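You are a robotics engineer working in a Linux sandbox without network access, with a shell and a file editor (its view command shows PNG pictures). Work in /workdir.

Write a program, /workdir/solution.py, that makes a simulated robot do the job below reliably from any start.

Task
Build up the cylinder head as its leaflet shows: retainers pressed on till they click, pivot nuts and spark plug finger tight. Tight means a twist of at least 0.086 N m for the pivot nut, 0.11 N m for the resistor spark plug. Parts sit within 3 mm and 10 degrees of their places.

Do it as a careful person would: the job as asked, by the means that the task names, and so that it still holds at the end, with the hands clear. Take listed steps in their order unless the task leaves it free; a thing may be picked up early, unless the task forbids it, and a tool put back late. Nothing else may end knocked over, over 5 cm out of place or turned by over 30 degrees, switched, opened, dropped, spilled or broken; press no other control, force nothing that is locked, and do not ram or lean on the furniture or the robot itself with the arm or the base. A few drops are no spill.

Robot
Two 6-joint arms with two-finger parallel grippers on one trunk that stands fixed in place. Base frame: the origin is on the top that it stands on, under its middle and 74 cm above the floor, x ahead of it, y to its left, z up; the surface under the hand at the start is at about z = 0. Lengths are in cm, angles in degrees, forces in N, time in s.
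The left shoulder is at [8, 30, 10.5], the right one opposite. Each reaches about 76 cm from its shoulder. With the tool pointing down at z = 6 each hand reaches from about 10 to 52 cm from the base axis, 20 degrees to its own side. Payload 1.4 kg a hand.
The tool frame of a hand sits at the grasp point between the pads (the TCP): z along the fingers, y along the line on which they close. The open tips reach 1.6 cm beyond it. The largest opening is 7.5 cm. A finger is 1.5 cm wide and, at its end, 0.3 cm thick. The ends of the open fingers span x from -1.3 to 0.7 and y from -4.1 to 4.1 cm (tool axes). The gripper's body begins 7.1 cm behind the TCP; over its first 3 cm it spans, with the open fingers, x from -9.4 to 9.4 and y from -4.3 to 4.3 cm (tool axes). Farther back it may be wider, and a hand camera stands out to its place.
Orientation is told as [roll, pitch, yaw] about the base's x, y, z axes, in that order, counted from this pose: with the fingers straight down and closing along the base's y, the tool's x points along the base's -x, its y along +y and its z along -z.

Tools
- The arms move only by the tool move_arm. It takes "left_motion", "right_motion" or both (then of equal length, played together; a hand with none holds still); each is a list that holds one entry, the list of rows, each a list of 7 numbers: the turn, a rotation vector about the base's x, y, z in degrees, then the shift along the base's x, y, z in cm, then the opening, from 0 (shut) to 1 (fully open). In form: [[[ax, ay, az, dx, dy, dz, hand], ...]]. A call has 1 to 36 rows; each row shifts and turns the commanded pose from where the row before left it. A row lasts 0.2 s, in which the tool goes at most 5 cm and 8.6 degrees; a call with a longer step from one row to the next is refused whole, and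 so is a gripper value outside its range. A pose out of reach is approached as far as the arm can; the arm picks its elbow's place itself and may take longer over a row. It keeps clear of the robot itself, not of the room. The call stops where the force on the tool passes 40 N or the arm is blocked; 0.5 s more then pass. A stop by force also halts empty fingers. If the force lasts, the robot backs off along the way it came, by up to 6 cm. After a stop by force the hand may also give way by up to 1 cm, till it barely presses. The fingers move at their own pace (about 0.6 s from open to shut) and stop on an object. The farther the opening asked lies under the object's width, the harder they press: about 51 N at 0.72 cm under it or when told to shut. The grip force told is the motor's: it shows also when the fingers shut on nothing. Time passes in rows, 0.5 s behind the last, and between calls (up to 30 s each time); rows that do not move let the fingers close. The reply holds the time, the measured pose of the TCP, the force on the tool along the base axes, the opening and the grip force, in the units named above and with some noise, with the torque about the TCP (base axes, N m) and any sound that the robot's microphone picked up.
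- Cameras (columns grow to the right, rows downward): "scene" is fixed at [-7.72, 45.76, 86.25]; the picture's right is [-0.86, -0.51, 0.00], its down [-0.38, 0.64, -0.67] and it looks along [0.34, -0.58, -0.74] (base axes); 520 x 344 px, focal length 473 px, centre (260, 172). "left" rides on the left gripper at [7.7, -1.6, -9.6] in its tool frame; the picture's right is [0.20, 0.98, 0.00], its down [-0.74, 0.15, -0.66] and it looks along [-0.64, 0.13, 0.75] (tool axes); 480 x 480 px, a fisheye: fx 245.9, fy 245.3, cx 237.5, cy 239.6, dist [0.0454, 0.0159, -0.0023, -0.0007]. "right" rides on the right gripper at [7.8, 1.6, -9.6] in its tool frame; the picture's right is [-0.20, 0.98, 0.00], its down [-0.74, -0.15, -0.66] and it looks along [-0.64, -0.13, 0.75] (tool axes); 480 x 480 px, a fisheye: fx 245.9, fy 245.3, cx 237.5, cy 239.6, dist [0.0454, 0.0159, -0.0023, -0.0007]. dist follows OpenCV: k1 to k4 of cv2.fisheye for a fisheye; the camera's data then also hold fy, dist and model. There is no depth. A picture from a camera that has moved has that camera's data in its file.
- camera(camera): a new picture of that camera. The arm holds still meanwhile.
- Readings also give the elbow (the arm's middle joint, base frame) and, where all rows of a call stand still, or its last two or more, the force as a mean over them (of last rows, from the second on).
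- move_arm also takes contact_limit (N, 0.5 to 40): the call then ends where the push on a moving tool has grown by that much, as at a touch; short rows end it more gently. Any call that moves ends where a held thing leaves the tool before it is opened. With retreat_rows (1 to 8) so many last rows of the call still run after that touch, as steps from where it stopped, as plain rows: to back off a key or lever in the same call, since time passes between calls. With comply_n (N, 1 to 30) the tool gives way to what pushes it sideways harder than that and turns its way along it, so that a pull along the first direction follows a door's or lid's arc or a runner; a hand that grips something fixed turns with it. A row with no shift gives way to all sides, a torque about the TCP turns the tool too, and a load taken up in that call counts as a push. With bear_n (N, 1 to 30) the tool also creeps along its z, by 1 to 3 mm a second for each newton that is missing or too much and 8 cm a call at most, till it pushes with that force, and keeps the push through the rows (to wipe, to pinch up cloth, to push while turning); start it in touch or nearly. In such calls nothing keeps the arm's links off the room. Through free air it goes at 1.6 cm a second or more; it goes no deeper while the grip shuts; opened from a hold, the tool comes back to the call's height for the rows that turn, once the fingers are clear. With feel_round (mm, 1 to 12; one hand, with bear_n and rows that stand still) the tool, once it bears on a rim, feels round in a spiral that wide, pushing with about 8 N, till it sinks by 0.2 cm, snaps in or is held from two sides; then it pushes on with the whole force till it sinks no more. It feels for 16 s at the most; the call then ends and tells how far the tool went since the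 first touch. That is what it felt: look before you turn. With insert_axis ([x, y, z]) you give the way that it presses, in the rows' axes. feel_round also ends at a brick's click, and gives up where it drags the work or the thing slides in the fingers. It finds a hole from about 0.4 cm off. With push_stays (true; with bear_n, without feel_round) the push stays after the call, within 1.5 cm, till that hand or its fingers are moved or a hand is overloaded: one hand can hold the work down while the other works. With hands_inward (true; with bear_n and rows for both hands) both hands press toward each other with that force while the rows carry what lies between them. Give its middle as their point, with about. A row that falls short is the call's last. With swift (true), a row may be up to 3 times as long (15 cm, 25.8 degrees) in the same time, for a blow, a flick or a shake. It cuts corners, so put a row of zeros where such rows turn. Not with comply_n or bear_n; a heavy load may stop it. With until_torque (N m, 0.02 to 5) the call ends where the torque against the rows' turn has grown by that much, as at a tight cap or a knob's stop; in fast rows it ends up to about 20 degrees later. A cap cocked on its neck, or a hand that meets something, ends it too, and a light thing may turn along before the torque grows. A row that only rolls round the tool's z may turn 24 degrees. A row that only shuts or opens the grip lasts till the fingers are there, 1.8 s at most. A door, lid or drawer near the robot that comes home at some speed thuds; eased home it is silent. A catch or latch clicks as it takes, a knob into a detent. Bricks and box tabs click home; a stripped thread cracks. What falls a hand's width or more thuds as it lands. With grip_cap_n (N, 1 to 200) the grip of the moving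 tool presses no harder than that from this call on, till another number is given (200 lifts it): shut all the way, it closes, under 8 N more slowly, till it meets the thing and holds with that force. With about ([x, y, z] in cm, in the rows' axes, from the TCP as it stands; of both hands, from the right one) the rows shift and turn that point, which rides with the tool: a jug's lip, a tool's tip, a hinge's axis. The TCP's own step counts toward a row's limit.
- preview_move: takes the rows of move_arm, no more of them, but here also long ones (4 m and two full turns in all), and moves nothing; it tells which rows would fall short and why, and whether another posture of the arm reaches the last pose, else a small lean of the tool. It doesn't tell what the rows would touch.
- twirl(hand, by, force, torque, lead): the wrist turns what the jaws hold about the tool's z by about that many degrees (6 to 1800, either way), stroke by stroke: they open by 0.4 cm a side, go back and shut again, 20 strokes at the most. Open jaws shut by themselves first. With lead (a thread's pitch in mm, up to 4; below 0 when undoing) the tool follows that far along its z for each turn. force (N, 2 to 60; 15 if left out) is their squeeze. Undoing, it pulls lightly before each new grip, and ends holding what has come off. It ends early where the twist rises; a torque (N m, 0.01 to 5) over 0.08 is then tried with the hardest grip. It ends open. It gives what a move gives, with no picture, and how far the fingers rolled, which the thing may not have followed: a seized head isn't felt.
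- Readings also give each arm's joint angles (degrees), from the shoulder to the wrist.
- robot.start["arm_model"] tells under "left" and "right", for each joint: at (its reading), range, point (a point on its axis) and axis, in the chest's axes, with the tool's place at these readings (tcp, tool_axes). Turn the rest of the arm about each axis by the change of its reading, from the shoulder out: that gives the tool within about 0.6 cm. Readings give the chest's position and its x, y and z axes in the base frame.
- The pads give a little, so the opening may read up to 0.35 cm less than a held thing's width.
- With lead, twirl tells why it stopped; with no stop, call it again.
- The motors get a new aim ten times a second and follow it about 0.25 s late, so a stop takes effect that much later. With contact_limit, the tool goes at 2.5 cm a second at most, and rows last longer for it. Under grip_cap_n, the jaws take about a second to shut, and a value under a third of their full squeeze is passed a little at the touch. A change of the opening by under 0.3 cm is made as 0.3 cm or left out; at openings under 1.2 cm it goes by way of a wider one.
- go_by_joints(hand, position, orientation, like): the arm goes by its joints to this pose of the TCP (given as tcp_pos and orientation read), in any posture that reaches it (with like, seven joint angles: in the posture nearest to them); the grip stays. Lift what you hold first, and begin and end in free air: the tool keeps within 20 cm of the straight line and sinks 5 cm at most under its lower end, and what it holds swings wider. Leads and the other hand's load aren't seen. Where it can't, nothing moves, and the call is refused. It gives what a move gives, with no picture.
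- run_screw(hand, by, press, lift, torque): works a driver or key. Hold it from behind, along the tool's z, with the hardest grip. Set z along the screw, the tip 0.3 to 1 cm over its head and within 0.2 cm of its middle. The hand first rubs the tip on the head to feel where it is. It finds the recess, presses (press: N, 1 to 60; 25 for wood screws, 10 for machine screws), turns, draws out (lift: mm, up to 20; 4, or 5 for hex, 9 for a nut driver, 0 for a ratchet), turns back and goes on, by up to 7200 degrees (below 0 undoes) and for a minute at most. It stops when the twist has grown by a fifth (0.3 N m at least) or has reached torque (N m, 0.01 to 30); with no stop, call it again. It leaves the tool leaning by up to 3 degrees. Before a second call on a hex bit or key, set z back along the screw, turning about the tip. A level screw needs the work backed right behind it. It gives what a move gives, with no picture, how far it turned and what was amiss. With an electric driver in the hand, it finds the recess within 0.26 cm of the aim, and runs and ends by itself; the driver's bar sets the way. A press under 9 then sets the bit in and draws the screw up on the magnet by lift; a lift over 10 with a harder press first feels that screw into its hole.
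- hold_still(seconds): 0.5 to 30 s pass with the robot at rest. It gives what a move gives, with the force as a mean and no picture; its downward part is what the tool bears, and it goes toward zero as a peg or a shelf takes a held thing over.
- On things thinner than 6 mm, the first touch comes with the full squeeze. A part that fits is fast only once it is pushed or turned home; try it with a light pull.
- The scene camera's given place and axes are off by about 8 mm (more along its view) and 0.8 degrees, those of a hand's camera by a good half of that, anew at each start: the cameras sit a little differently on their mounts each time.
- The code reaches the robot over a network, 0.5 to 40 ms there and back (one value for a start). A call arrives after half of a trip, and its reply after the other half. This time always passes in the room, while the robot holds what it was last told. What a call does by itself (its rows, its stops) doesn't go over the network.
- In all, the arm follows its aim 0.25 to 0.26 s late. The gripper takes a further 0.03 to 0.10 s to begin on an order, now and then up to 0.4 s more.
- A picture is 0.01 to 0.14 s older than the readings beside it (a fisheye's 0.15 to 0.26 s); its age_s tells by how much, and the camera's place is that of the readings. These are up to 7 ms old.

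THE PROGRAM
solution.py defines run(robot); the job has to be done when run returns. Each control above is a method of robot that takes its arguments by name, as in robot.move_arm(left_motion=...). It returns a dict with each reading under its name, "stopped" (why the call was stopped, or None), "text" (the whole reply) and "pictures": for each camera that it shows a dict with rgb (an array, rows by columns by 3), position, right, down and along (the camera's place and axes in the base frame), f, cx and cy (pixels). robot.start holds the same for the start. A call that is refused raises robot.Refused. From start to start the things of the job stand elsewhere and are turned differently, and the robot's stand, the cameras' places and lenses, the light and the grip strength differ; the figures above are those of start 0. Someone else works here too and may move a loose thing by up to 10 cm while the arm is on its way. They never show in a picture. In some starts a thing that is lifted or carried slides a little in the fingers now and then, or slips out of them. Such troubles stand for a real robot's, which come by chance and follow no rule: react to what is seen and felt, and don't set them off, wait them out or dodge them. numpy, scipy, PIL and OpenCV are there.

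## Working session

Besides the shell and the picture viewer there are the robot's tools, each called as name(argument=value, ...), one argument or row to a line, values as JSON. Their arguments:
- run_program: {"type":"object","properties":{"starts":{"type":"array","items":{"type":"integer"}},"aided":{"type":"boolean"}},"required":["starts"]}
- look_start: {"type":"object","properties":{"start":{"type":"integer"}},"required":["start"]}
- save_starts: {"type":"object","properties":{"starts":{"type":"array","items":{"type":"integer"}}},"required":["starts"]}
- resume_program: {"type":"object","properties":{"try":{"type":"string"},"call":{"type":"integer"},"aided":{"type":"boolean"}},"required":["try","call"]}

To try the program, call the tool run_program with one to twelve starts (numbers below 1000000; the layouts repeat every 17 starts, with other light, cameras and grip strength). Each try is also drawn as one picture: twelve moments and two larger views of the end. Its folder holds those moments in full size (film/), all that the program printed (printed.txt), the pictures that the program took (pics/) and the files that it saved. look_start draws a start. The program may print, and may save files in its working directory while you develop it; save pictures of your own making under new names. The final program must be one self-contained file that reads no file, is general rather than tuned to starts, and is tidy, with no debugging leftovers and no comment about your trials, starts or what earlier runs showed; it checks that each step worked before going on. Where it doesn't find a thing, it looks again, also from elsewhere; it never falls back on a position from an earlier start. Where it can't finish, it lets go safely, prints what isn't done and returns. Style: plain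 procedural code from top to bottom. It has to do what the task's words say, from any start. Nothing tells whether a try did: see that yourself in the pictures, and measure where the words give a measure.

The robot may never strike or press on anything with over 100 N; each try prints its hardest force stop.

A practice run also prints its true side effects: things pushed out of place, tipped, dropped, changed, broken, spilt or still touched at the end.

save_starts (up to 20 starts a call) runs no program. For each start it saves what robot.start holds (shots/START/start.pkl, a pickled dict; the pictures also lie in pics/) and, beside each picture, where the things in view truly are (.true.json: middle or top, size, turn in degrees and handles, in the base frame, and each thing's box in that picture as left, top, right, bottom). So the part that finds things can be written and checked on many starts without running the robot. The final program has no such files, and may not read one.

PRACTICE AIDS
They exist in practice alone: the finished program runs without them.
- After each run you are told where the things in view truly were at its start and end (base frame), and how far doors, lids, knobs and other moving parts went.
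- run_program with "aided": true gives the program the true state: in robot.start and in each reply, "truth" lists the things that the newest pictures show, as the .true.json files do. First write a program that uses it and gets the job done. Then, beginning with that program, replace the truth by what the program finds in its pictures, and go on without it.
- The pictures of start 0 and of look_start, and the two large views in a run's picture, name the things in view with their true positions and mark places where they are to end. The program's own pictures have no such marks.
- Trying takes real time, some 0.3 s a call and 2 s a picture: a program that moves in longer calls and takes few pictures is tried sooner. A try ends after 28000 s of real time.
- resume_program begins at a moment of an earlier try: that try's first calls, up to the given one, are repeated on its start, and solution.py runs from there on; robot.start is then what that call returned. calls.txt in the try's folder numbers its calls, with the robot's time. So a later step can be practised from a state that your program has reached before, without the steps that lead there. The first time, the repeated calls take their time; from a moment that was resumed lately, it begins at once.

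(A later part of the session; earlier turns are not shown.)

```bash
cd /workdir; cat dv.py; cat build.sh; wc -l src/*
```

```text
"""development harness: traces core.run"""
import sys,pickle,time,copy,os,json,traceback
sys.path.insert(0,'/workdir')
import numpy as np, core
from core import *
np.set_printoptions(precision=2,suppress=True,linewidth=200)
NAMES={'push rod guide':'guide','valve spring':'spring','push rod':'rod','rocker arm':'rocker','spring retainer':'retainer','pivot nut':'nut','resistor spark plug':'plug','cylinder head leaflet':'leaflet'}
LOG=dict(views=[],calls=0,truth=None,stack=[],replies=[],infit=0)
def say(*a): print(f"[{LOG['calls']}]"+' '*len(LOG['stack']),*a)
class Spy:
    def __init__(s,robot,start=None): s.robot=robot; s.start=start or robot.start; s.Refused=robot.Refused; LOG['truth']=robot.start.get('truth')
    def __getattr__(s,n):
        def f(**k):
            try: r=getattr(s.robot,n)(**k)
            except s.Refused as e: say('REFUSED',n,e); raise
            LOG['calls']+=1
            if r.get('truth'): LOG['truth']=r['truth']
            LOG['replies'].append((LOG['calls'],n,'/'.join(LOG['stack']),{a:b for a,b in r.items() if a not in('pictures','truth','arm_model')},{h:ARM[h].get('command') for h in ARM}))
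            if n!='camera':
                odd=[l for l in r['text'].split('\n') if l and not l.startswith(('left_','right_','chest','time_s','left joints','right joints','stops so','hardest press'))]
                if odd: say('!',n,'/'.join(LOG['stack']),odd)
            return r
        return f
_view_of=core.view_of
def view_of2(hand,picture):
    v=_view_of(hand,picture)
    if 'view_from' not in LOG['stack']:
        v.update(tag='/'.join(LOG['stack'][-2:]),call=LOG['calls'],truth=LOG['truth'],state=JOB['state'].copy(),mount=ARM[hand].get('mount'),fits=[],
             things=[{k:x for k,x in t.items() if k!='shape'} for t in THINGS],heads={h:ARM[h].get('head') for h in ARM},held={h:next((i for i,t in enumerate(THINGS) if t is ARM[h]['held']),None) for h in ARM},
             reply={a:b for a,b in JOB['reply'].items() if a.startswith(HANDS)}); LOG['views'].append(v)
        for old in LOG['views'][:-8]:
            if 'rgb' in old and 'keep' in LOG: old.pop('rgb'); old.pop('image')
    return v
core.view_of=view_of2
def kind_of(form): return next((k for k,s in SHAPES.items() if s is form),'coil' if len(form['firsts'])>60 else 'hand')
def wrap_fit(name):
    f=getattr(core,name)
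    def g(view,form,*a,**k):
        LOG['infit']+=1
        try: r=f(view,form,*a,**k)
        finally: LOG['infit']-=1
        if not LOG['infit'] and 'fits' in view:
            if 'see_in_hand' not in LOG['stack']: view['fits'].append((kind_of(form),r[0],r[1])); LOG['score_'+('head' if form is SHAPES['head'] else 'part')]=r[1]
        return r
    setattr(core,name,g)
wrap_fit('fit'); wrap_fit('search')
def short(x):
    if isinstance(x,dict): return x.get('kind') or x.get('hand') or '{}'
    if isinstance(x,np.ndarray): return str(x[:3,3]) if x.shape==(4,4) else str(x) if x.size<7 else f'<{x.shape}>'
    if isinstance(x,(float,np.floating)): return f'{x:.2f}'
    if isinstance(x,(tuple,list)): return '('+','.join(map(short,x))+')' if len(x)<6 else f'<{len(x)}>'
    return str(x)
def trace(name,after=None,enter=False):
    if not hasattr(core,name): return
    f=getattr(core,name)
    def g(*a,**k):
        if enter: say(name,*map(short,a),'...')
        LOG['stack'].append(name); t=time.process_time()
        try: r=f(*a,**k)
        finally: LOG['stack'].pop()
        t=time.process_time()-t
        x=after(r,*a) if after else ''
        if x is not None: say(name,*([] if enter else map(short,a)),'->',short(r),x,f'({t:.0f}s)' if t>2 else '')
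        return r
    setattr(core,name,g)
quiet=lambda *a:None
def status(h):
    r=JOB['reply']; return f"F {r[h+'_force']} w {r[h+'_grip_width']}"
def tr(kind,near=None):
    T=[t for t in LOG['truth'] or [] if NAMES.get(t['name'])==kind]
    if near is not None and T: T=[min(T,key=lambda t:norm(np.array(t['centre'])-near))]
    return ' '.join(f"T{t['centre']} y{t['yaw']} t{t['tilt']} z{t['foot_top_z']}" for t in T)
def trt(thing): return tr(thing['kind'],middle_of(thing))
def listing(*a): return '\n'+'\n'.join(f"      {t['kind']} {middle_of(t)} {t.get('merit',0):.2f} {trt(t)}" for t in loose_things())
def descr_move(r,thing,place):
    if r[1] is None: return ''
    g=r[2]; z=(thing['pose']@g['reaching'])[:3,2]
    return f"at {middle_of(thing)} lean {np.degrees(np.arccos(-z[2])):.0f} skew {g['skew']} w {g['width']}"
def loc(r,h,*a):
    t=ARM[h]['held']; return f"tilt {r[:2,2]*57.3} s {LOG.get('score_head',0):.2f} {LOG.get('score_part',0):.2f} ih {to_step(at(z=-1)@t['in_hand']@inv(at(z=-1)@t['taken']))[[0,1,2,4]]} {status(h)} {trt(t)}"
for n in ('view_from','align','settle','wiggle','reach_for','next_view','let_go','park','calibrate_arm','look_out','scan'): trace(n,quiet)
def in_hand(r,view,others=()):
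    a=ARM[view['hand']]; pose=inv(a['mount'])@a['held']['in_hand']; LOG['score_part']=r
    for v,link,_ in [(view,np.eye(4),0),*others]: v['fits'].append((a['held']['kind'],link@pose,r))
trace('see_in_hand',in_hand)
trace('travel',lambda r,*a:None if r else 'NO WAY')
trace('see_head',lambda r,*a:None if r else f"score {LOG['score_head']:.2f}")
trace('see_on_table',lambda r,v,t,*a:f"{max(f[2] for f in v['fits'][-12:] if f[0]!='stand'):.2f} {middle_of(t)}"+('' if r else ' '+trt(t)))
trace('find_head',lambda r:f"{JOB['state'][36:]} {[t['pose'][:2,3] for t in things_of('leaflet')]} {tr('leaflet')}")
trace('find_stand',lambda r,*a:f"{[t['pose'][:2,3] for t in things_of('rod')]} {tr('rod')}")
trace('see_seated',lambda r,h,t,*a:trt(t)); trace('rise',lambda *a:None)
trace('survey',listing); trace('choose_move',descr_move); trace('locate',loc)
trace('pick',lambda r,h,t,*a:(t.update(taken=t.get('gripped')) or '')+status(h)+' '+trt(t)); trace('feel_table',lambda r,h,*a:f"{carry(tool_now(h),hand_shape(round(width_now(h),1))['corners'])[:,2].min():.2f}")
for n in ('set_down','empty_hand','make_room','watch','press','choose_turn','tighten','insert','pass_gates','seated','choose_clearing','screw'): trace(n)
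def ckpt(name):
    J={k:v for k,v in JOB.items() if k not in('robot','reply')}
    pickle.dump((J,ARM,THINGS,LOG['calls'],{k:v for k,v in JOB['robot'].start.items()}),open(f'ck{name}.pkl','wb'))
STEPS=[(kind,place) for kind,part in PARTS.items() for place in part['places']]
_fit_part=core.fit_part
def fit_part2(kind,place,*a):
    n=STEPS.index((kind,place)); ckpt(n); LOG.setdefault('keep',LOG['calls']); print(f"=== step {n} {kind} {place} call {LOG['calls']} t {JOB['reply']['time_s']} cpu {time.process_time():.0f}")
    if n>=LOG.get('stop',99): raise StopIteration
    return _fit_part(kind,place,*a)
core.fit_part=fit_part2
def save():
    pickle.dump(dict(pics=[{k:x for k,x in v.items() if k not in('image','rgb')} for v in LOG['views']],arm={h:{k:x for k,x in ARM[h].items() if k!='held'} for h in ARM},state=JOB.get('state'),replies=LOG['replies']),open('data.pkl','wb'))
def guarded(f):
    out=sys.stdout; sys.stdout=open('log.txt','w',buffering=1)
    try: f()
    except StopIteration: pass
    except Exception: print(traceback.format_exc())
    finally: save(); print('END calls',LOG['calls'],'pics',len(LOG['views']),'t',JOB['reply']['time_s'],'cpu',round(time.process_time())); sys.stdout=out; print(*[l for l in open('log.txt') if l.startswith(('Not done','END','FAILED'))],sep='')
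def run(robot): guarded(lambda:core.run(Spy(robot)))
def restore(robot,run,n):
    J,A,T,c,start=pickle.load(open(f'/workdir/runs/{run}/ck{n}.pkl','rb')); JOB.update(J,robot=Spy(robot,start),reply=robot.start); ARM.update(A); THINGS[:]=T; LOG['calls']=c
    for t in THINGS: t['shape']=SHAPES[t['kind']]
    for h in ARM: ARM[h].setdefault('shunned',[]); ARM[h].setdefault('adrift',False)
def resume(robot,run,n,stop=99):
    restore(robot,run,n); LOG['stop']=stop
    def go():
        for s in STEPS[n:]:
            if not core.fit_part(*s): print('FAILED',s); break
        for h in HANDS: core.empty_hand(h); core.park(h)
    guarded(go)
def true_part(t):
    k=NAMES[t['name']]; x,y,z=t['centre']; yaw=t['yaw']
    if k=='guide': return at(x,y)@rz(yaw+90)@at(-1)
    if k=='rocker': return at(x,y)@rz(yaw+90)@at(.2)
    if k=='nut': return at(x,y,.75)@rz(yaw-90)@ry(90)@at(z=-1.15)
    if k=='plug': return at(x,y,.97)@rz(yaw-90)@ry(90)@at(z=-3.65)
    if k=='rod': return at(x,y,.4)
    if k=='leaflet': return at(x,y)@rz(yaw+90)
    return at(x,y)
class Fake:
    def __init__(s,start): s.start=start
def offline(start):
    """set up the state from a saved start, with a perfect calibration"""
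    d=pickle.load(open(f'/workdir/shots/{start}/start.pkl','rb'))
    T=json.load(open(f'/workdir/shots/{start}/pics/000_scene.true.json'))['things']
    JOB.update(reply=d,robot=Fake(d),state=np.zeros(39),floor=3,lost=[],fallen=set(),random=np.random.default_rng(0)); THINGS.clear(); add_thing('mast',pose=at())
    for h in HANDS: learn_arm(h,d); ARM[h]['mount']=MOUNT[h]; add_thing('shoulder',pose=at(*ARM[h]['base']))
    rods=np.mean([t['centre'] for t in T if t['name']=='push rod'],axis=0)
    JOB['state'][36:38]=rods[:2]-[4.1,-17.9]
    add_thing('head',on_head=at()); add_thing('stand',pose=at(*rods[:2]))
    for t in T:
        k=NAMES[t['name']]; add_thing(k,pose=true_part(t),**({} if k=='leaflet' else dict(hole=0) if k=='rod' else dict(merit=2)))
def load(run):
    JOB.setdefault('fallen',set())
    D=pickle.load(open(f'/workdir/runs/{run}/data.pkl','rb')); ARM.update(D['arm']); JOB['state']=D['state']
    for h in ARM: ARM[h]['held']=None
    files=sorted((f for f in os.listdir(f'/workdir/runs/{run}/pics') if f.endswith('png') and not f.startswith('000')),key=lambda f:int(f.split('_')[0]))
    for p,f in zip([p for p in D['pics'] if p['call']][::-1],files[::-1]): p['file']=f
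    return D
def enter(run,v):
    """the state in which a view was taken"""
    v['rgb']=cv2.imread(f"/workdir/runs/{run}/pics/{v['file']}")[:,:,::-1].copy(); v['image']=v['rgb'].astype(np.float32)
    JOB.update(state=v['state'].copy(),reply=v['reply']); THINGS[:]=[dict(t,shape=SHAPES[t['kind']]) for t in v['things']]
    for h in ARM: ARM[h]['head']=v['heads'].get(h); ARM[h]['held']=None if v['held'].get(h) is None else THINGS[v['held'][h]]
    return v
#!/bin/bash
cd /workdir && cat src/[a-z]_*.py > core.py
   191 src/a_base.py
   213 src/b_shapes.py
   283 src/c_see.py
   218 src/d_move.py
   219 src/e_find.py
   174 src/e_survey.py
   196 src/f_plan.py
   251 src/g_handle.py
   317 src/h_fit.py
  2062 total
```

```bash
cd /workdir; cat src/g_handle.py src/h_fit.py
```

```text
# ---------------------------------------------------------------- taking parts from the table

def holds(hand):
    thing = ARM[hand]["held"]
    return thing is not None and width_now(hand) > 0.5 * thing["width"]


def slid_to(thing, in_hand):
    """The nearest pose in the hand to which a part gets by sliding along the pads and swinging between them."""
    slid = to_step(at(z=-1) @ in_hand @ inv(at(z=-1) @ thing["gripped"])) * [1, 0, 1, 0, 1, 0]
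    return at(z=1) @ from_step(slid) @ at(z=-1) @ thing["gripped"]


def slides_seen(views, thing, form):
    """The poses in the hand to which the views suggest that a part has slid and swung, the likeliest first."""
    back, found = inv(ARM[views[0][0]["hand"]]["mount"]), []
    slides = np.mgrid[-1.5:1.51:0.1, 0:1, -1.5:1.51:0.1].reshape(3, -1).T
    if len(views) == 1:
        slides = slides[abs(slides @ unit(inv(back)[:3, 3])) < 0.2]
    for swing in range(-36, 37, 6 if thing["kind"] == "rod" else 12):
        start, scores = at(z=1) @ ry(swing) @ at(z=-1) @ thing["gripped"], -0.05 * norm(slides, axis=1) - 0.002 * abs(swing)
        for number, (view, link, screens) in enumerate(views):
            edge = edge_points(view, form, link @ back @ start, [] if number else screens, 2)
            if len(edge["pixels"]) >= 8:
                scores = scores + shift_scores(view, edge, slides @ start[:3, :3] @ edge_slopes(view, link @ back @ start, edge)[:, :3].T)
        for _ in range(3):
            found.append((scores.max(), at(*slides[scores.argmax()]) @ start))
            scores[norm(slides - slides[scores.argmax()], axis=1) < 0.35] = -1
    return [pose for _, pose in sorted(found, key=lambda result: -result[0])]


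def see_in_hand(view, others=()):
    """Corrects the pose of the held part in the hand. Gives how much the views speak for it."""
    mount, thing = ARM[view["hand"]]["mount"], ARM[view["hand"]]["held"]
    form, screens, rest = thing.get("detail", thing["shape"]), screens_in(view, [thing]), thing["gripped"]
    views, blind, found = [(view, np.eye(4), screens), *others], not others and thing["kind"] == "rod", []
    trust = trust_in(at(z=-1) @ rest, 0.15, 0.06, 0.15 if others else 0.03, 0.7, 0.3 if blind else 2.5, 0.7)
    for start, prior in [(thing["in_hand"], rest)] + [(start, start) for start in slides_seen(views, thing, form)[:0 if blind else 10]]:
        pose = mount @ fit(view, form, inv(mount) @ start, trust, screens, (2, 1, 0.6), inv(mount) @ prior, 1.5, others)[0]
        moved = to_step(at(z=-1) @ pose @ inv(at(z=-1) @ rest))
        untouched = distances_to(hand_shape(round(view["width"] + 0.1, 1)), carry(pose, thing["shape"]["dots"])).min() > 0.15
        doubt = min(0.03 * norm(moved[:3]) + 0.006 * norm(moved[3:]), 0.2) + 0.03 * (prior is not rest) + untouched
        found.append((evidence(views, form, inv(mount) @ pose) - doubt, pose))
    merit, pose = max(found, key=lambda result: result[0])
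    if merit > -0.2 * len(views):
        thing["in_hand"], moved = pose, to_step(inv(rest) @ pose)
        if moved @ trust @ moved > 12 and not blind:
            thing["gripped"] = slid_to(thing, pose)
    return merit


def see_flipped(view, others):
    """Whether the views show the held part end for end or upside down from what was thought. If so, that is noted."""
    see_in_hand(view, others)
    thing, back = ARM[view["hand"]]["held"], inv(ARM[view["hand"]]["mount"])
    form, middle, screens = thing["shape"], at(*thing["shape"]["middle"]), screens_in(view, [thing])
    views, flips = [(view, np.eye(4), screens), *others], middle @ np.array([rx(180), ry(180), rz(180)]) @ inv(middle)
    poses = [fit(view, form, back @ thing["in_hand"] @ flip, within(0.3, 0.3, 0.3, 2, 4, 2), screens, (3, 2, 1, 0.6), None, 1.5, others)[0]
             for flip in flips[:3 if len(PARTS[thing["kind"]]["turns"]) == 1 else 1]]
    gains = np.array([evidence(views, form, pose) for pose in poses]) - evidence(views, form, back @ thing["in_hand"])
    if gains.max() > 0.14:
        thing.update(in_hand=inv(back) @ poses[gains.argmax()], gripped=thing["gripped"] @ flips[gains.argmax()])
    return gains.max() > 0.14


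def weigh_ends(view, thing, score):
    """Notes a part on the table as lying the other way round if, over all views so far, it scores better so."""
    middle = at(*middle_of(thing))
    turned, camera = middle @ rz(180) @ inv(middle) @ thing["pose"], camera_of(view)
    pose, rival, _ = search(view, thing["shape"], [inv(camera) @ turned], trust_on_table(thing["kind"], turned),
                            screens_in(view, [thing]), 12, gap=1.5)
    thing["lead"] = thing.get("lead", 0) + score - rival
    if thing["lead"] < -0.03:
        thing.update(pose=camera @ pose, lead=-thing["lead"])


def see_on_table(view, thing, reach):
    """Corrects the pose of a part that rests on the table or in the stand. False if it isn't there."""
    if "hole" in thing:
        return see_in_stand(view, thing, reach) > 0.45
    camera, form, screens = camera_of(view), thing["shape"], screens_in(view, [thing])
    trust = trust_on_table(thing["kind"], thing["pose"])
    pose, score, _ = search(view, form, [inv(camera) @ thing["pose"]], trust, screens, reach, gap=1.5)
    if thing["kind"] == "spring":
        fits = [(*search(view, coil, [pose], trust, screens, 10, (1.5, 1, 0.6), 2), coil) for coil in map(coil_shape, range(0, 360, 30))]
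        pose, coil_score, _, thing["detail"] = max(fits, key=lambda result: result[1])
        score = max(score, coil_score)
    metal = metal_in(colours_on_table(view, [thing])[1], PARTS[thing["kind"]]["brass"])
    there = score > 0.4 and metal[silhouette(view, form, pose)].mean() > 0.3
    if there:
        thing["pose"] = camera @ pose
        if thing["kind"] in ("rocker", "nut"):
            weigh_ends(view, thing, score)
    return there


def feel_table(hand, thing):
    """Touches the table beside a part, and corrects the part's pose along the line of sight by the height found."""
    corners = hand_shape(round(width_now(hand), 1))["corners"]
    depth = carry(tool_now(hand), corners)[:, 2].min() + 0.8
    sight = middle_of(thing) - (tool_now(hand) @ ARM[hand]["mount"])[:3, 3]
    if not lower(hand, depth) or abs(table := carry(tool_now(hand), corners)[:, 2].min()) > 0.7:
        return False
    thing.update(pose=at(*sight * table / sight[2]) @ thing["pose"], level=table)
    return lower(hand, -depth)


def reach_for(hand, thing, grasp):
    """Brings the open fingers round a part. False if it isn't where it was thought or they don't get down beside it."""
    planned = thing["pose"] @ grasp["reaching"]
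    for reach in (25, 8, 5):
        if not see_on_table(look(hand), thing, reach):
            thing["missed"] = True
            return False
        tool = thing["pose"] @ grasp["reaching"]
        moved = to_step(inv(planned) @ tool)
        if norm(moved[:3]) > 2 or norm(moved[3:]) > 12:
            return False
        if not (slide(hand, at(z=2.9) @ tool) if reach == 25 else settle(hand, at(z=2.6) @ tool, tolerance=0.025 * reach, tries=4) < 0.45):
            return False
        if reach == 8 and "hole" not in thing and not feel_table(hand, thing):
            return False
    for most in (3.3, 0.6):
        if (tool_now(hand) - tool)[2, 3] > 0.12:
            lower(hand, min((tool_now(hand) - tool)[2, 3], most))
    if grasp["low"]:
        lower(hand, 0.6)
    return norm((inv(tool_now(hand)) @ tool)[:3, 3] * [1, 1, 1.4]) < 0.55


def pick(hand, thing, grasp):
    """Takes a part with a grasp and lifts it. False if the fingers don't get hold of it."""
    arm, opening, lift = ARM[hand], opening_for(grasp["width"]), LIFT + ("hole" in thing)
    park(other_than(hand))
    if not travel(hand, at(z=LIFT) @ thing["pose"] @ grasp["reaching"], opening):
        return False
    if reach_for(hand, thing, grasp):
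        set_grip(hand, 0, 4, grip_cap_n=PARTS[thing["kind"]]["force"])
        if abs(width_now(hand) + 0.12 - grasp["width"]) < 0.35:
            offset = (inv(tool_now(hand)) @ thing["pose"] - inv(grasp["reaching"]))[:3, 3]
            gripped = at(*offset * [1, 0, 1]) @ inv(grasp["holding"])
            thing.update(in_hand=gripped, gripped=gripped, width=grasp["width"])
            for fact in ("level", "hole", "failures"):
                thing.pop(fact, None)
            thing.setdefault("merit", 2)
            arm["held"] = thing
            rise(hand, lift)
            return True
        set_grip(hand, opening, 2)
    thing["pose"] = at(z=-thing.pop("level", 0)) @ thing["pose"]
    rise(hand, max(0, (at(z=LIFT) @ thing["pose"] @ grasp["reaching"] - tool_now(hand))[2, 3]))
    return False


def let_go(hand, height):
    """Opens the fingers and lifts them away."""
    thing = ARM[hand]["held"]
    set_grip(hand, opening_for(thing["width"]), 2)
    ARM[hand]["held"] = None
    rise(hand, height)


def set_down(hand, pose):
    """Lets the held part go at a pose on the table or just over it. False if the hand doesn't get there with it."""
    thing = ARM[hand]["held"]
    park(other_than(hand))
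    if not travel(hand, at(z=LIFT) @ pose @ inv(thing["in_hand"])) or not holds(hand):
        return False
    slide(hand, at(z=-0.5) @ pose @ inv(thing["in_hand"]), 0.5)
    follow(hand, [joints_now(hand)])
    fall = carry(pose, thing["shape"]["corners"])[:, 2].min()
    thing["pose"] = at(*(place_of(thing) - pose)[:2, 3]) @ pose
    let_go(hand, LIFT)
    if fall > 0.3 or askew(thing["kind"], pose) > 4 or not see_on_table(look(hand), thing, 15):
        lose(thing, middle_of(thing), fallen=True)
    return True


def lose(thing, place, fallen=False):
    """Takes a part off the list, to be sought round a place; one that has fallen may lie in any way."""
    forget(thing)
    JOB["fallen"] |= {thing["kind"]} if fallen else set()
    JOB["lost"].append(([thing["kind"]], place))


def empty_hand(hand):
    """Lays down what a hand still holds, or notes that it has lost it."""
    thing = ARM[hand]["held"]
    if holds(hand):
        poses, costs = releases(thing["kind"], thing["in_hand"], thing["width"])
        poses, room = open_places(thing)[:, None] @ poses, room_for(hand, drops=())
        costs = costs + strain(hand, poses @ inv(thing["in_hand"]), (0, LIFT)) + 0.005 * np.arange(len(poses))[:, None]
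        poses = poses.reshape(-1, 4, 4)[np.argsort(costs, axis=None)[:min(np.isfinite(costs).sum(), 150)]]
        roomy = [pose for pose in poses if crowding(hand, pose @ inv(thing["in_hand"]), (0, LIFT), room, opening_for(thing["width"])) == 0]
        for pose in roomy[:6]:
            if not holds(hand) or set_down(hand, pose):
                break
    if ARM[hand]["held"] and not holds(hand):
        ARM[hand]["held"] = None
        lose(thing, tool_now(hand)[:3, 3], fallen=True)
        set_grip(hand, opening_for(thing["width"]), 8)


def make_room(thing):
    """Lays a part that can't be fitted from where it is in the open, or else the nearest loose one. False if none can be taken."""
    for other in sorted(loose_things(), key=lambda other: norm(middle_of(other) - middle_of(thing))):
        hand, grasp = choose_clearing(other) if norm(middle_of(other) - middle_of(thing)) < 12 else (None, None)
        if hand:
            if not pick(hand, other, grasp):
                shun_grasp(hand, other, grasp)
            empty_hand(hand)
            return True
    return False


def fetch(kind, place):
    """Gets a part of a kind into a hand that can fit it at a place. Gives that hand, or None."""
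    for _ in range(24):
        for hand in HANDS:
            if ARM[hand]["held"]:
                return hand if ARM[hand]["held"]["kind"] == kind else None
        for thing in [thing for thing in THINGS if thing.get("missed")]:
            lose(thing, middle_of(thing), fallen=thing["kind"] in ("rod", "spring"))
        while JOB["lost"]:
            survey(*JOB["lost"].pop())
        spare = [thing for thing in things_of(kind) if "on_head" not in thing]
        if not spare:
            JOB["fallen"].add(kind)
            survey([kind], head_pose()[:3, 3])
            spare = [thing for thing in things_of(kind) if "on_head" not in thing]
        if not spare:
            return None
        plans = [(*choose_move(thing, place), thing, thing["pose"]) for thing in spare]
        for thing in [thing for thing in spare if "length" in PARTS[kind] and abs(thing["pose"][2, 2]) < 0.5]:
            thing["pose"] = thing["pose"] @ at(z=PARTS[kind]["length"]) @ rx(180)
            plans.append((*choose_move(thing, place), thing, thing["pose"]))
        _, hand, grasp, pose, thing, thing["pose"] = min(plans, key=lambda plan: plan[0])
        if hand is None:
            if not make_room(thing):
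                return None
        elif not pick(hand, thing, grasp):
            shun_grasp(hand, thing, grasp)
        elif pose is None and holds(hand):
            return hand
        else:
            if holds(hand) and not set_down(hand, pose):
                shun(hand, pose @ grasp["holding"])
            empty_hand(hand)
    return None


# ---------------------------------------------------------------- fitting parts on the head

def watch(hand, thing, across, drops):
    """Sets a hand's camera to look at a part on or over the head, across the line of sight of a hand's camera.

    The other arm may then sink by each of the drops.
    """
    target = np.maximum(place_of(thing)[:3, 3] - [0, 0, 1], [-np.inf, -np.inf, DECK + 1])
    sight, room = unit(target - (tool_now(across) @ ARM[across]["mount"])[:3, 3]), room_for(hand, drops=drops)
    postures = viewpoints(hand, target, 17, 30, 10000, (0, 65))
    rays = target - (true_pose(hand, postures) @ ARM[hand]["mount"])[:, :3, 3]
    merits = norm(np.cross(sight, unit(rays)), axis=1) ** 2 / norm(rays, axis=1) * (abs(unit(rays)[:, 2] + 0.5) < 0.25)
    offers = []
    for merit, posture in sorted(zip(merits, postures), key=lambda offer: -offer[0]):
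        if merit > 0 and len(offers) < 30 and gap_at(hand, posture, room, FULL_OPENING) > 2:
            view = view_from(hand, posture)
            back, screens = inv(camera_of(view)), screens_in(view, [thing, *things_of("head")])
            shares = [shown_share(view, seen["shape"], back @ place_of(seen), screens) for seen in (thing, *things_of("head"))]
            offers.append((merit * shares[0] * shares[1], posture))
    for _, posture in sorted(offers, key=lambda offer: -offer[0])[:4]:
        if travel(hand, true_pose(hand, posture), FULL_OPENING) and see_head(look(hand), learn=True):
            return True
    return False


def look_at_head(hand, watched, thing):
    """A view by a hand, and the further views that fit takes: that of the other hand if it watches."""
    own = look(hand)
    see_head(own)
    if not watched:
        return own, []
    side = look(other_than(hand))
    link = inv(camera_of(side)) @ ARM[side["hand"]]["head"] @ inv(ARM[hand]["head"]) @ camera_of(own)
    return own, [(side, link, screens_in(side, [thing]))]


def locate(hand, watched):
    """The held part's pose on the head, as the cameras show it."""
    see_in_hand(*look_at_head(hand, watched, ARM[hand]["held"]))
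    return held_on_head(hand)


def see_seated(hand, thing, watched):
    """The share of its edges that a part shows at its place on the head; zero if it is off that place."""
    own, others = look_at_head(hand, watched, thing)
    seat, form = inv(camera_of(own)) @ ARM[hand]["head"] @ thing["on_head"], thing.get("detail", thing["shape"])
    pose, score, _ = fit(own, form, seat, within(0.15, 0.15, 0.3, 3, 3, 10), screens_in(own, [thing]), (3, 2, 1, 0.6), gap=1.5, others=others)
    offset = to_step(inv(seat) @ pose)
    return score * (norm(offset[:2]) < 0.6 and -0.7 < offset[2] < 0.35)


def seated(hand, thing, watched, likely):
    """Whether a part is at its place on the head, as seen from here or from elsewhere. An unlikely one has to show well twice."""
    scores = [0, see_seated(hand, thing, watched)]
    for attempt in range(4):
        if (max(scores) if likely else sorted(scores)[-2] - 0.05) > PARTS[thing["kind"]]["shows"]:
            return True
        park(other_than(hand))
        if attempt < 3 and watch(hand, thing, hand, (0,)):
            scores.append(see_seated(hand, thing, False))
    return False


def held_on_head(hand):
    return inv(ARM[hand]["head"]) @ place_of(ARM[hand]["held"])


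def tool_for(hand, seat, height):
    """The tool's pose that has the held part straight over its seat at a height."""
    return ARM[hand]["head"] @ at(z=height - seat[2, 3]) @ seat @ inv(ARM[hand]["held"]["in_hand"])


def align(hand, seat, height, watched):
    """Brings the held part straight over its seat at a height."""
    for attempt in range(6):
        seen = locate(hand, watched)
        if attempt and norm((seen - seat)[:2, 3]) < 0.06 + 0.015 * attempt and abs(seen[2, 3] - height) < 0.3 and norm(seen[:2, 2]) < 0.03:
            return
        if holds(hand):
            settle(hand, tool_for(hand, seat, height), ARM[hand]["held"]["in_hand"][:3, 3], 0.07)


def wiggle(hand, seat, radius, lift):
    """Moves the held part to and fro across its seat's axis, in turning directions, while it sinks slowly from so far above."""
    tool, heights = tool_now(hand), np.arange(lift, -1, -0.012)
    shift = ARM[hand]["head"][:3, :2] @ (seat - held_on_head(hand))[:2, 3]
    strokes = np.arange(len(heights))[::-1] / 6
    follow(hand, joints_for(hand, at(*shift) @ at(*radius * np.sin(np.pi * strokes) * [np.cos(0.6 * strokes), np.sin(0.6 * strokes)], heights) @ tool))


def pass_gates(hand, seat, watched):
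    """Lowers the aligned part past each height at which it may catch, wiggling it where it does. True once it is down."""
    part = PARTS[ARM[hand]["held"]["kind"]]
    for gate in part["gates"]:
        if not lower(hand, max(held_on_head(hand)[2, 3] - gate + 0.9, 0)):
            return False
        for radius, lift in ((0.5 * ("tight" in part), -0.3), (0.6, 0.7), (0.85, 0.7)):
            if radius:
                wiggle(hand, seat, radius, lift)
            seen = locate(hand, watched)
            if not holds(hand) or norm((seen - seat)[:2, 3]) > 0.6 or norm(seen[:2, 2]) > 0.2:
                return False
            if seen[2, 3] < gate - (0.45 if "tight" in part and radius < 0.8 else 0.28):
                break
        else:
            return False
    return True


def choose_seat(hand, place):
    """The pose on the head in which a hand best fits the part that it holds, or None if it reaches none."""
    thing, room = ARM[hand]["held"], room_for(hand, drops=())
    part, seats = PARTS[thing["kind"]], seats_at(thing["kind"], place)
    tools, rises = head_pose() @ seats @ inv(thing["in_hand"]), (0, part["gates"][0] - part["seat"] + 1.5)
    costs = [cost + min(crowding(hand, tool, rises, room, opening_for(thing["width"])), 50) if cost < np.inf else cost
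             for cost, tool in zip(strain(hand, tools, rises), tools)]
    return seats[np.argmin(costs)] if min(costs) < np.inf else None


def insert(hand, seat):
    """Lowers the held part onto its seat and lets it go. False if it doesn't get there: it is then lifted off again, or lost."""
    arm, thing = ARM[hand], ARM[hand]["held"]
    hover, arm["head"] = PARTS[thing["kind"]]["gates"][0] + 0.55, head_pose()
    way = hover + 1 - seat[2, 3]
    park(other_than(hand))
    if not travel(hand, tool_for(hand, seat, hover + 1)) or not holds(hand):
        return False
    see_head(look(hand), learn=True)
    watched = watch(other_than(hand), thing, hand, (-3, 0, way / 2, way))
    if watched and "length" not in PARTS[thing["kind"]] and see_flipped(*look_at_head(hand, watched, thing)):
        empty_hand(hand)
        return False
    for _ in range(3):
        align(hand, seat, hover, watched)
        down = holds(hand) and pass_gates(hand, seat, watched)
        if holds(hand) and not down:
            slide(hand, at(z=hover + 1 - held_on_head(hand)[2, 3]) @ tool_now(hand), 0.5)
        if down or not holds(hand):
            rising = max(hover - held_on_head(hand)[2, 3], 2.5)
            thing["on_head"] = at(z=-2.8) @ seat if thing["kind"] == "rod" else seat
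            let_go(hand, rising)
            if seated(hand, thing, watched, down):
                return True
            lose(thing, middle_of(thing), fallen=True)
            break
        if strain(hand, tool_for(hand, seat, seat[2, 3]), (0, way)) == np.inf:
            break
    return False


def pressing_turns(hand, place):
    """The turns of the tool over a retainer, the point of the fingertips that presses in each, and what each costs."""
    turns = downward(*np.mgrid[0:360:15, 10:31:5].reshape(2, -1))
    tip, room = np.array([0.6, 0, 1.46]), room_for(hand, drops=())
    room = cKDTree(room.data[norm(carry(inv(head_pose()), room.data)[:, :2] - place, axis=1) > 1.3])
    tools = head_pose() @ at(*place, 11.6) @ turns @ at(*-tip)
    costs = [cost + crowding(hand, tool, (0, 3), room, 1.15) + 0.005 * norm(to_step(inv(tool_now(hand)) @ tool)[3:]) if cost < np.inf else cost
             for cost, tool in zip(strain(hand, tools, (0, 4)), tools)]
    return turns, tip, np.array(costs)


def bear_down(hand, point):
    """Pushes straight down with a point of the tool, ever harder, till something clicks, and eases off. True if it clicked."""
    arm, joints, clicks = ARM[hand], joints_now(hand), JOB["clicks"]
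    start = read_joints(hand, arm["command"])
    lever = carry(read_pose(hand, joints + 0.01 * np.eye(6)), [point])[:, 0, 2] - carry(read_pose(hand, joints), [point])[0, 2]
    for force in (5, 10, 15, 20, 25, 30, 34, 38):
        command = read_pose(hand, start - force * np.degrees(lever) / STIFFNESS)
        if not send(hand, between(arm["command"], command, 4), [arm["grip"]] * 4) or JOB["clicks"] > clicks:
            break
    send(hand, between(arm["command"], read_pose(hand, start), 8), [arm["grip"]] * 8)
    return JOB["clicks"] > clicks


def press(hand, place):
    """Presses a retainer home with the fingertips on both sides of the valve's stem. True once it clicks."""
    turns, tip, costs = pressing_turns(hand, place)
    ARM[hand]["head"] = head_pose()

    def tips_at(height):
        return ARM[hand]["head"] @ at(*place, height) @ turn @ at(*-tip)

    for _ in range(6):
        turn = turns[costs.argmin()]
        costs += 0.5 * (norm(turns - turn, axis=(1, 2)) < 0.7)
        park(other_than(hand))
        if costs.min() < np.inf and travel(hand, tips_at(14.5), 1.15):
            slide(hand, tips_at(13))
            see_head(look(hand))
            clicked = settle(hand, tips_at(13), tip, 0.06) < 0.3 and lower(hand, 1.2) and bear_down(hand, tip)
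            slide(hand, tips_at(15.5))
            if clicked:
                return True
    return False


def turning_pose(thing, yaw, lean, height=0.0):
    """The tool's pose on the head that has the pads so high above the hexagon of a nut or the plug."""
    return at(*thing["on_head"][:3, 3]) @ at(z=PARTS[thing["kind"]]["hexagon"] + height) @ downward(yaw, lean) @ at(z=-1.15)


def clearing_height(thing):
    """How high above its hexagon the pads are clear of a part."""
    return thing["shape"]["corners"][:, 2].max() - PARTS[thing["kind"]]["hexagon"] + 1.5


def choose_turn(hand, thing):
    """The cost, the lean, and the yaws from which and by which a hand can best turn a hexagon, stroke by stroke."""
    yaws, drop = np.arange(180, -180, -10), thing["on_head"][2, 3] - PARTS[thing["kind"]]["tight"]
    opening, room, offers = opening_for(thing["width"]), room_for(hand, [thing], drops=()), []
    for lean in range(5, 41, 5):
        tools = head_pose() @ turning_pose(thing, yaws, lean, -drop)
        costs = np.array([cost + crowding(hand, tool, (0, drop), room, opening) if cost < np.inf else cost
                          for cost, tool in zip(strain(hand, tools, (0, drop + clearing_height(thing))), tools)])
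        for first, span in product(range(len(yaws)), (60, 120)):
            offers.append((np.roll(costs, -first)[:span // 10 + 1].max() + 2 * (span < 120), lean, yaws[first], span))
    return min(offers)


def screw(hand, thing, lean, first, span):
    """Turns a nut or the plug till it twice in a row resists more than its twist. True once it does."""
    arm, part, opening = ARM[hand], PARTS[thing["kind"]], opening_for(thing["width"])

    def tool_at(yaw, height):
        return arm["head"] @ turning_pose(thing, yaw, lean, height)

    clear, arm["head"] = clearing_height(thing), head_pose()
    park(other_than(hand))
    if not travel(hand, tool_at(first, clear), opening):
        return False
    see_head(look(hand), learn=True)
    settle(hand, tool_at(first, 0.95))
    lower(hand, 1)
    resisted = tight = False
    for _ in range(11 * 360 // span):
        set_grip(hand, 0, 3, grip_cap_n=part["force"])
        if width_now(hand) < 0.7 * thing["width"]:
            break
        turns = np.linspace(0, span, 19)[1:]
        follow(hand, joints_for(hand, tool_at(first - turns, -0.35)), until_torque=part["twist"])
        turned = to_step(tool_at(first, 0) @ inv(tool_now(hand)))[5]
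        tight, resisted = resisted and bool(JOB["reply"]["stopped"]) and turned < 85, bool(JOB["reply"]["stopped"])
        thing["on_head"] = at(z=max(-PITCH * turned / 360, part["tight"] - thing["on_head"][2, 3])) @ thing["on_head"]
        set_grip(hand, opening, 1)
        if tight:
            break
        follow(hand, joints_for(hand, tool_at(first - np.linspace(turned, 0, int(abs(turned) / 7.5) + 2)[1:], -0.05)))
    set_grip(hand, opening, 1)
    rise(hand, clear)
    return tight


def tighten(thing):
    """Screws a nut or the plug down, in another way each time that fails. True once it is tight and seen to be down."""
    for _ in range(5):
        cost, lean, first, span, hand = min((*choose_turn(hand, thing), hand) for hand in HANDS)
        if cost == np.inf:
            return False
        if screw(hand, thing, lean, first, span):
            thing["on_head"] = at(z=PARTS[thing["kind"]]["tight"] - thing["on_head"][2, 3]) @ thing["on_head"]
            if seated(hand, thing, False, True):
                return True
        shun(hand, head_pose() @ turning_pose(thing, first - span / 2, lean))
    return False


def fasten(hand, thing, place):
    """Presses a seated retainer home or screws a nut or the plug down. Other parts just rest."""
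    if thing["kind"] == "retainer":
        return press(hand, place) or press(other_than(hand), place)
    return "tight" not in PARTS[thing["kind"]] or tighten(thing)


def fit_part(kind, place):
    """One step of the leaflet. True once it is done."""
    for hand in HANDS:
        ARM[hand]["shunned"] = []
    for attempt in range(10):
        hand = fetch(kind, place)
        if hand is None:
            return False
        thing, seat = ARM[hand]["held"], choose_seat(hand, place)
        if seat is not None and insert(hand, seat):
            if fasten(hand, thing, place):
                return True
            if seated(hand, thing, False, False):
                return False
            lose(thing, middle_of(thing), fallen=True)
        elif seat is not None and holds(hand):
            shun(hand, head_pose() @ seat @ inv(thing["in_hand"]))
        if attempt % 2 or seat is None or not holds(hand):
            empty_hand(hand)
    return False


def find_all():
    """Finds the head, the stand and the loose parts. False if the head or the stand isn't found."""
    views = find_head()
    if not views or not find_stand(views):
        return False
    survey(PARTS, head_pose()[:3, 3], views)
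    return True


def run(robot):
    steps = [(kind, place) for kind, part in PARTS.items() for place in part["places"]]
    begin(robot)
    if find_all():
        while steps and fit_part(*steps[0]):
            steps.pop(0)
    for hand in HANDS:
        empty_hand(hand)
        park(hand)
    if steps:
        print("Not done:", ", ".join(PARTS[kind]["name"] for kind, _ in steps))
```

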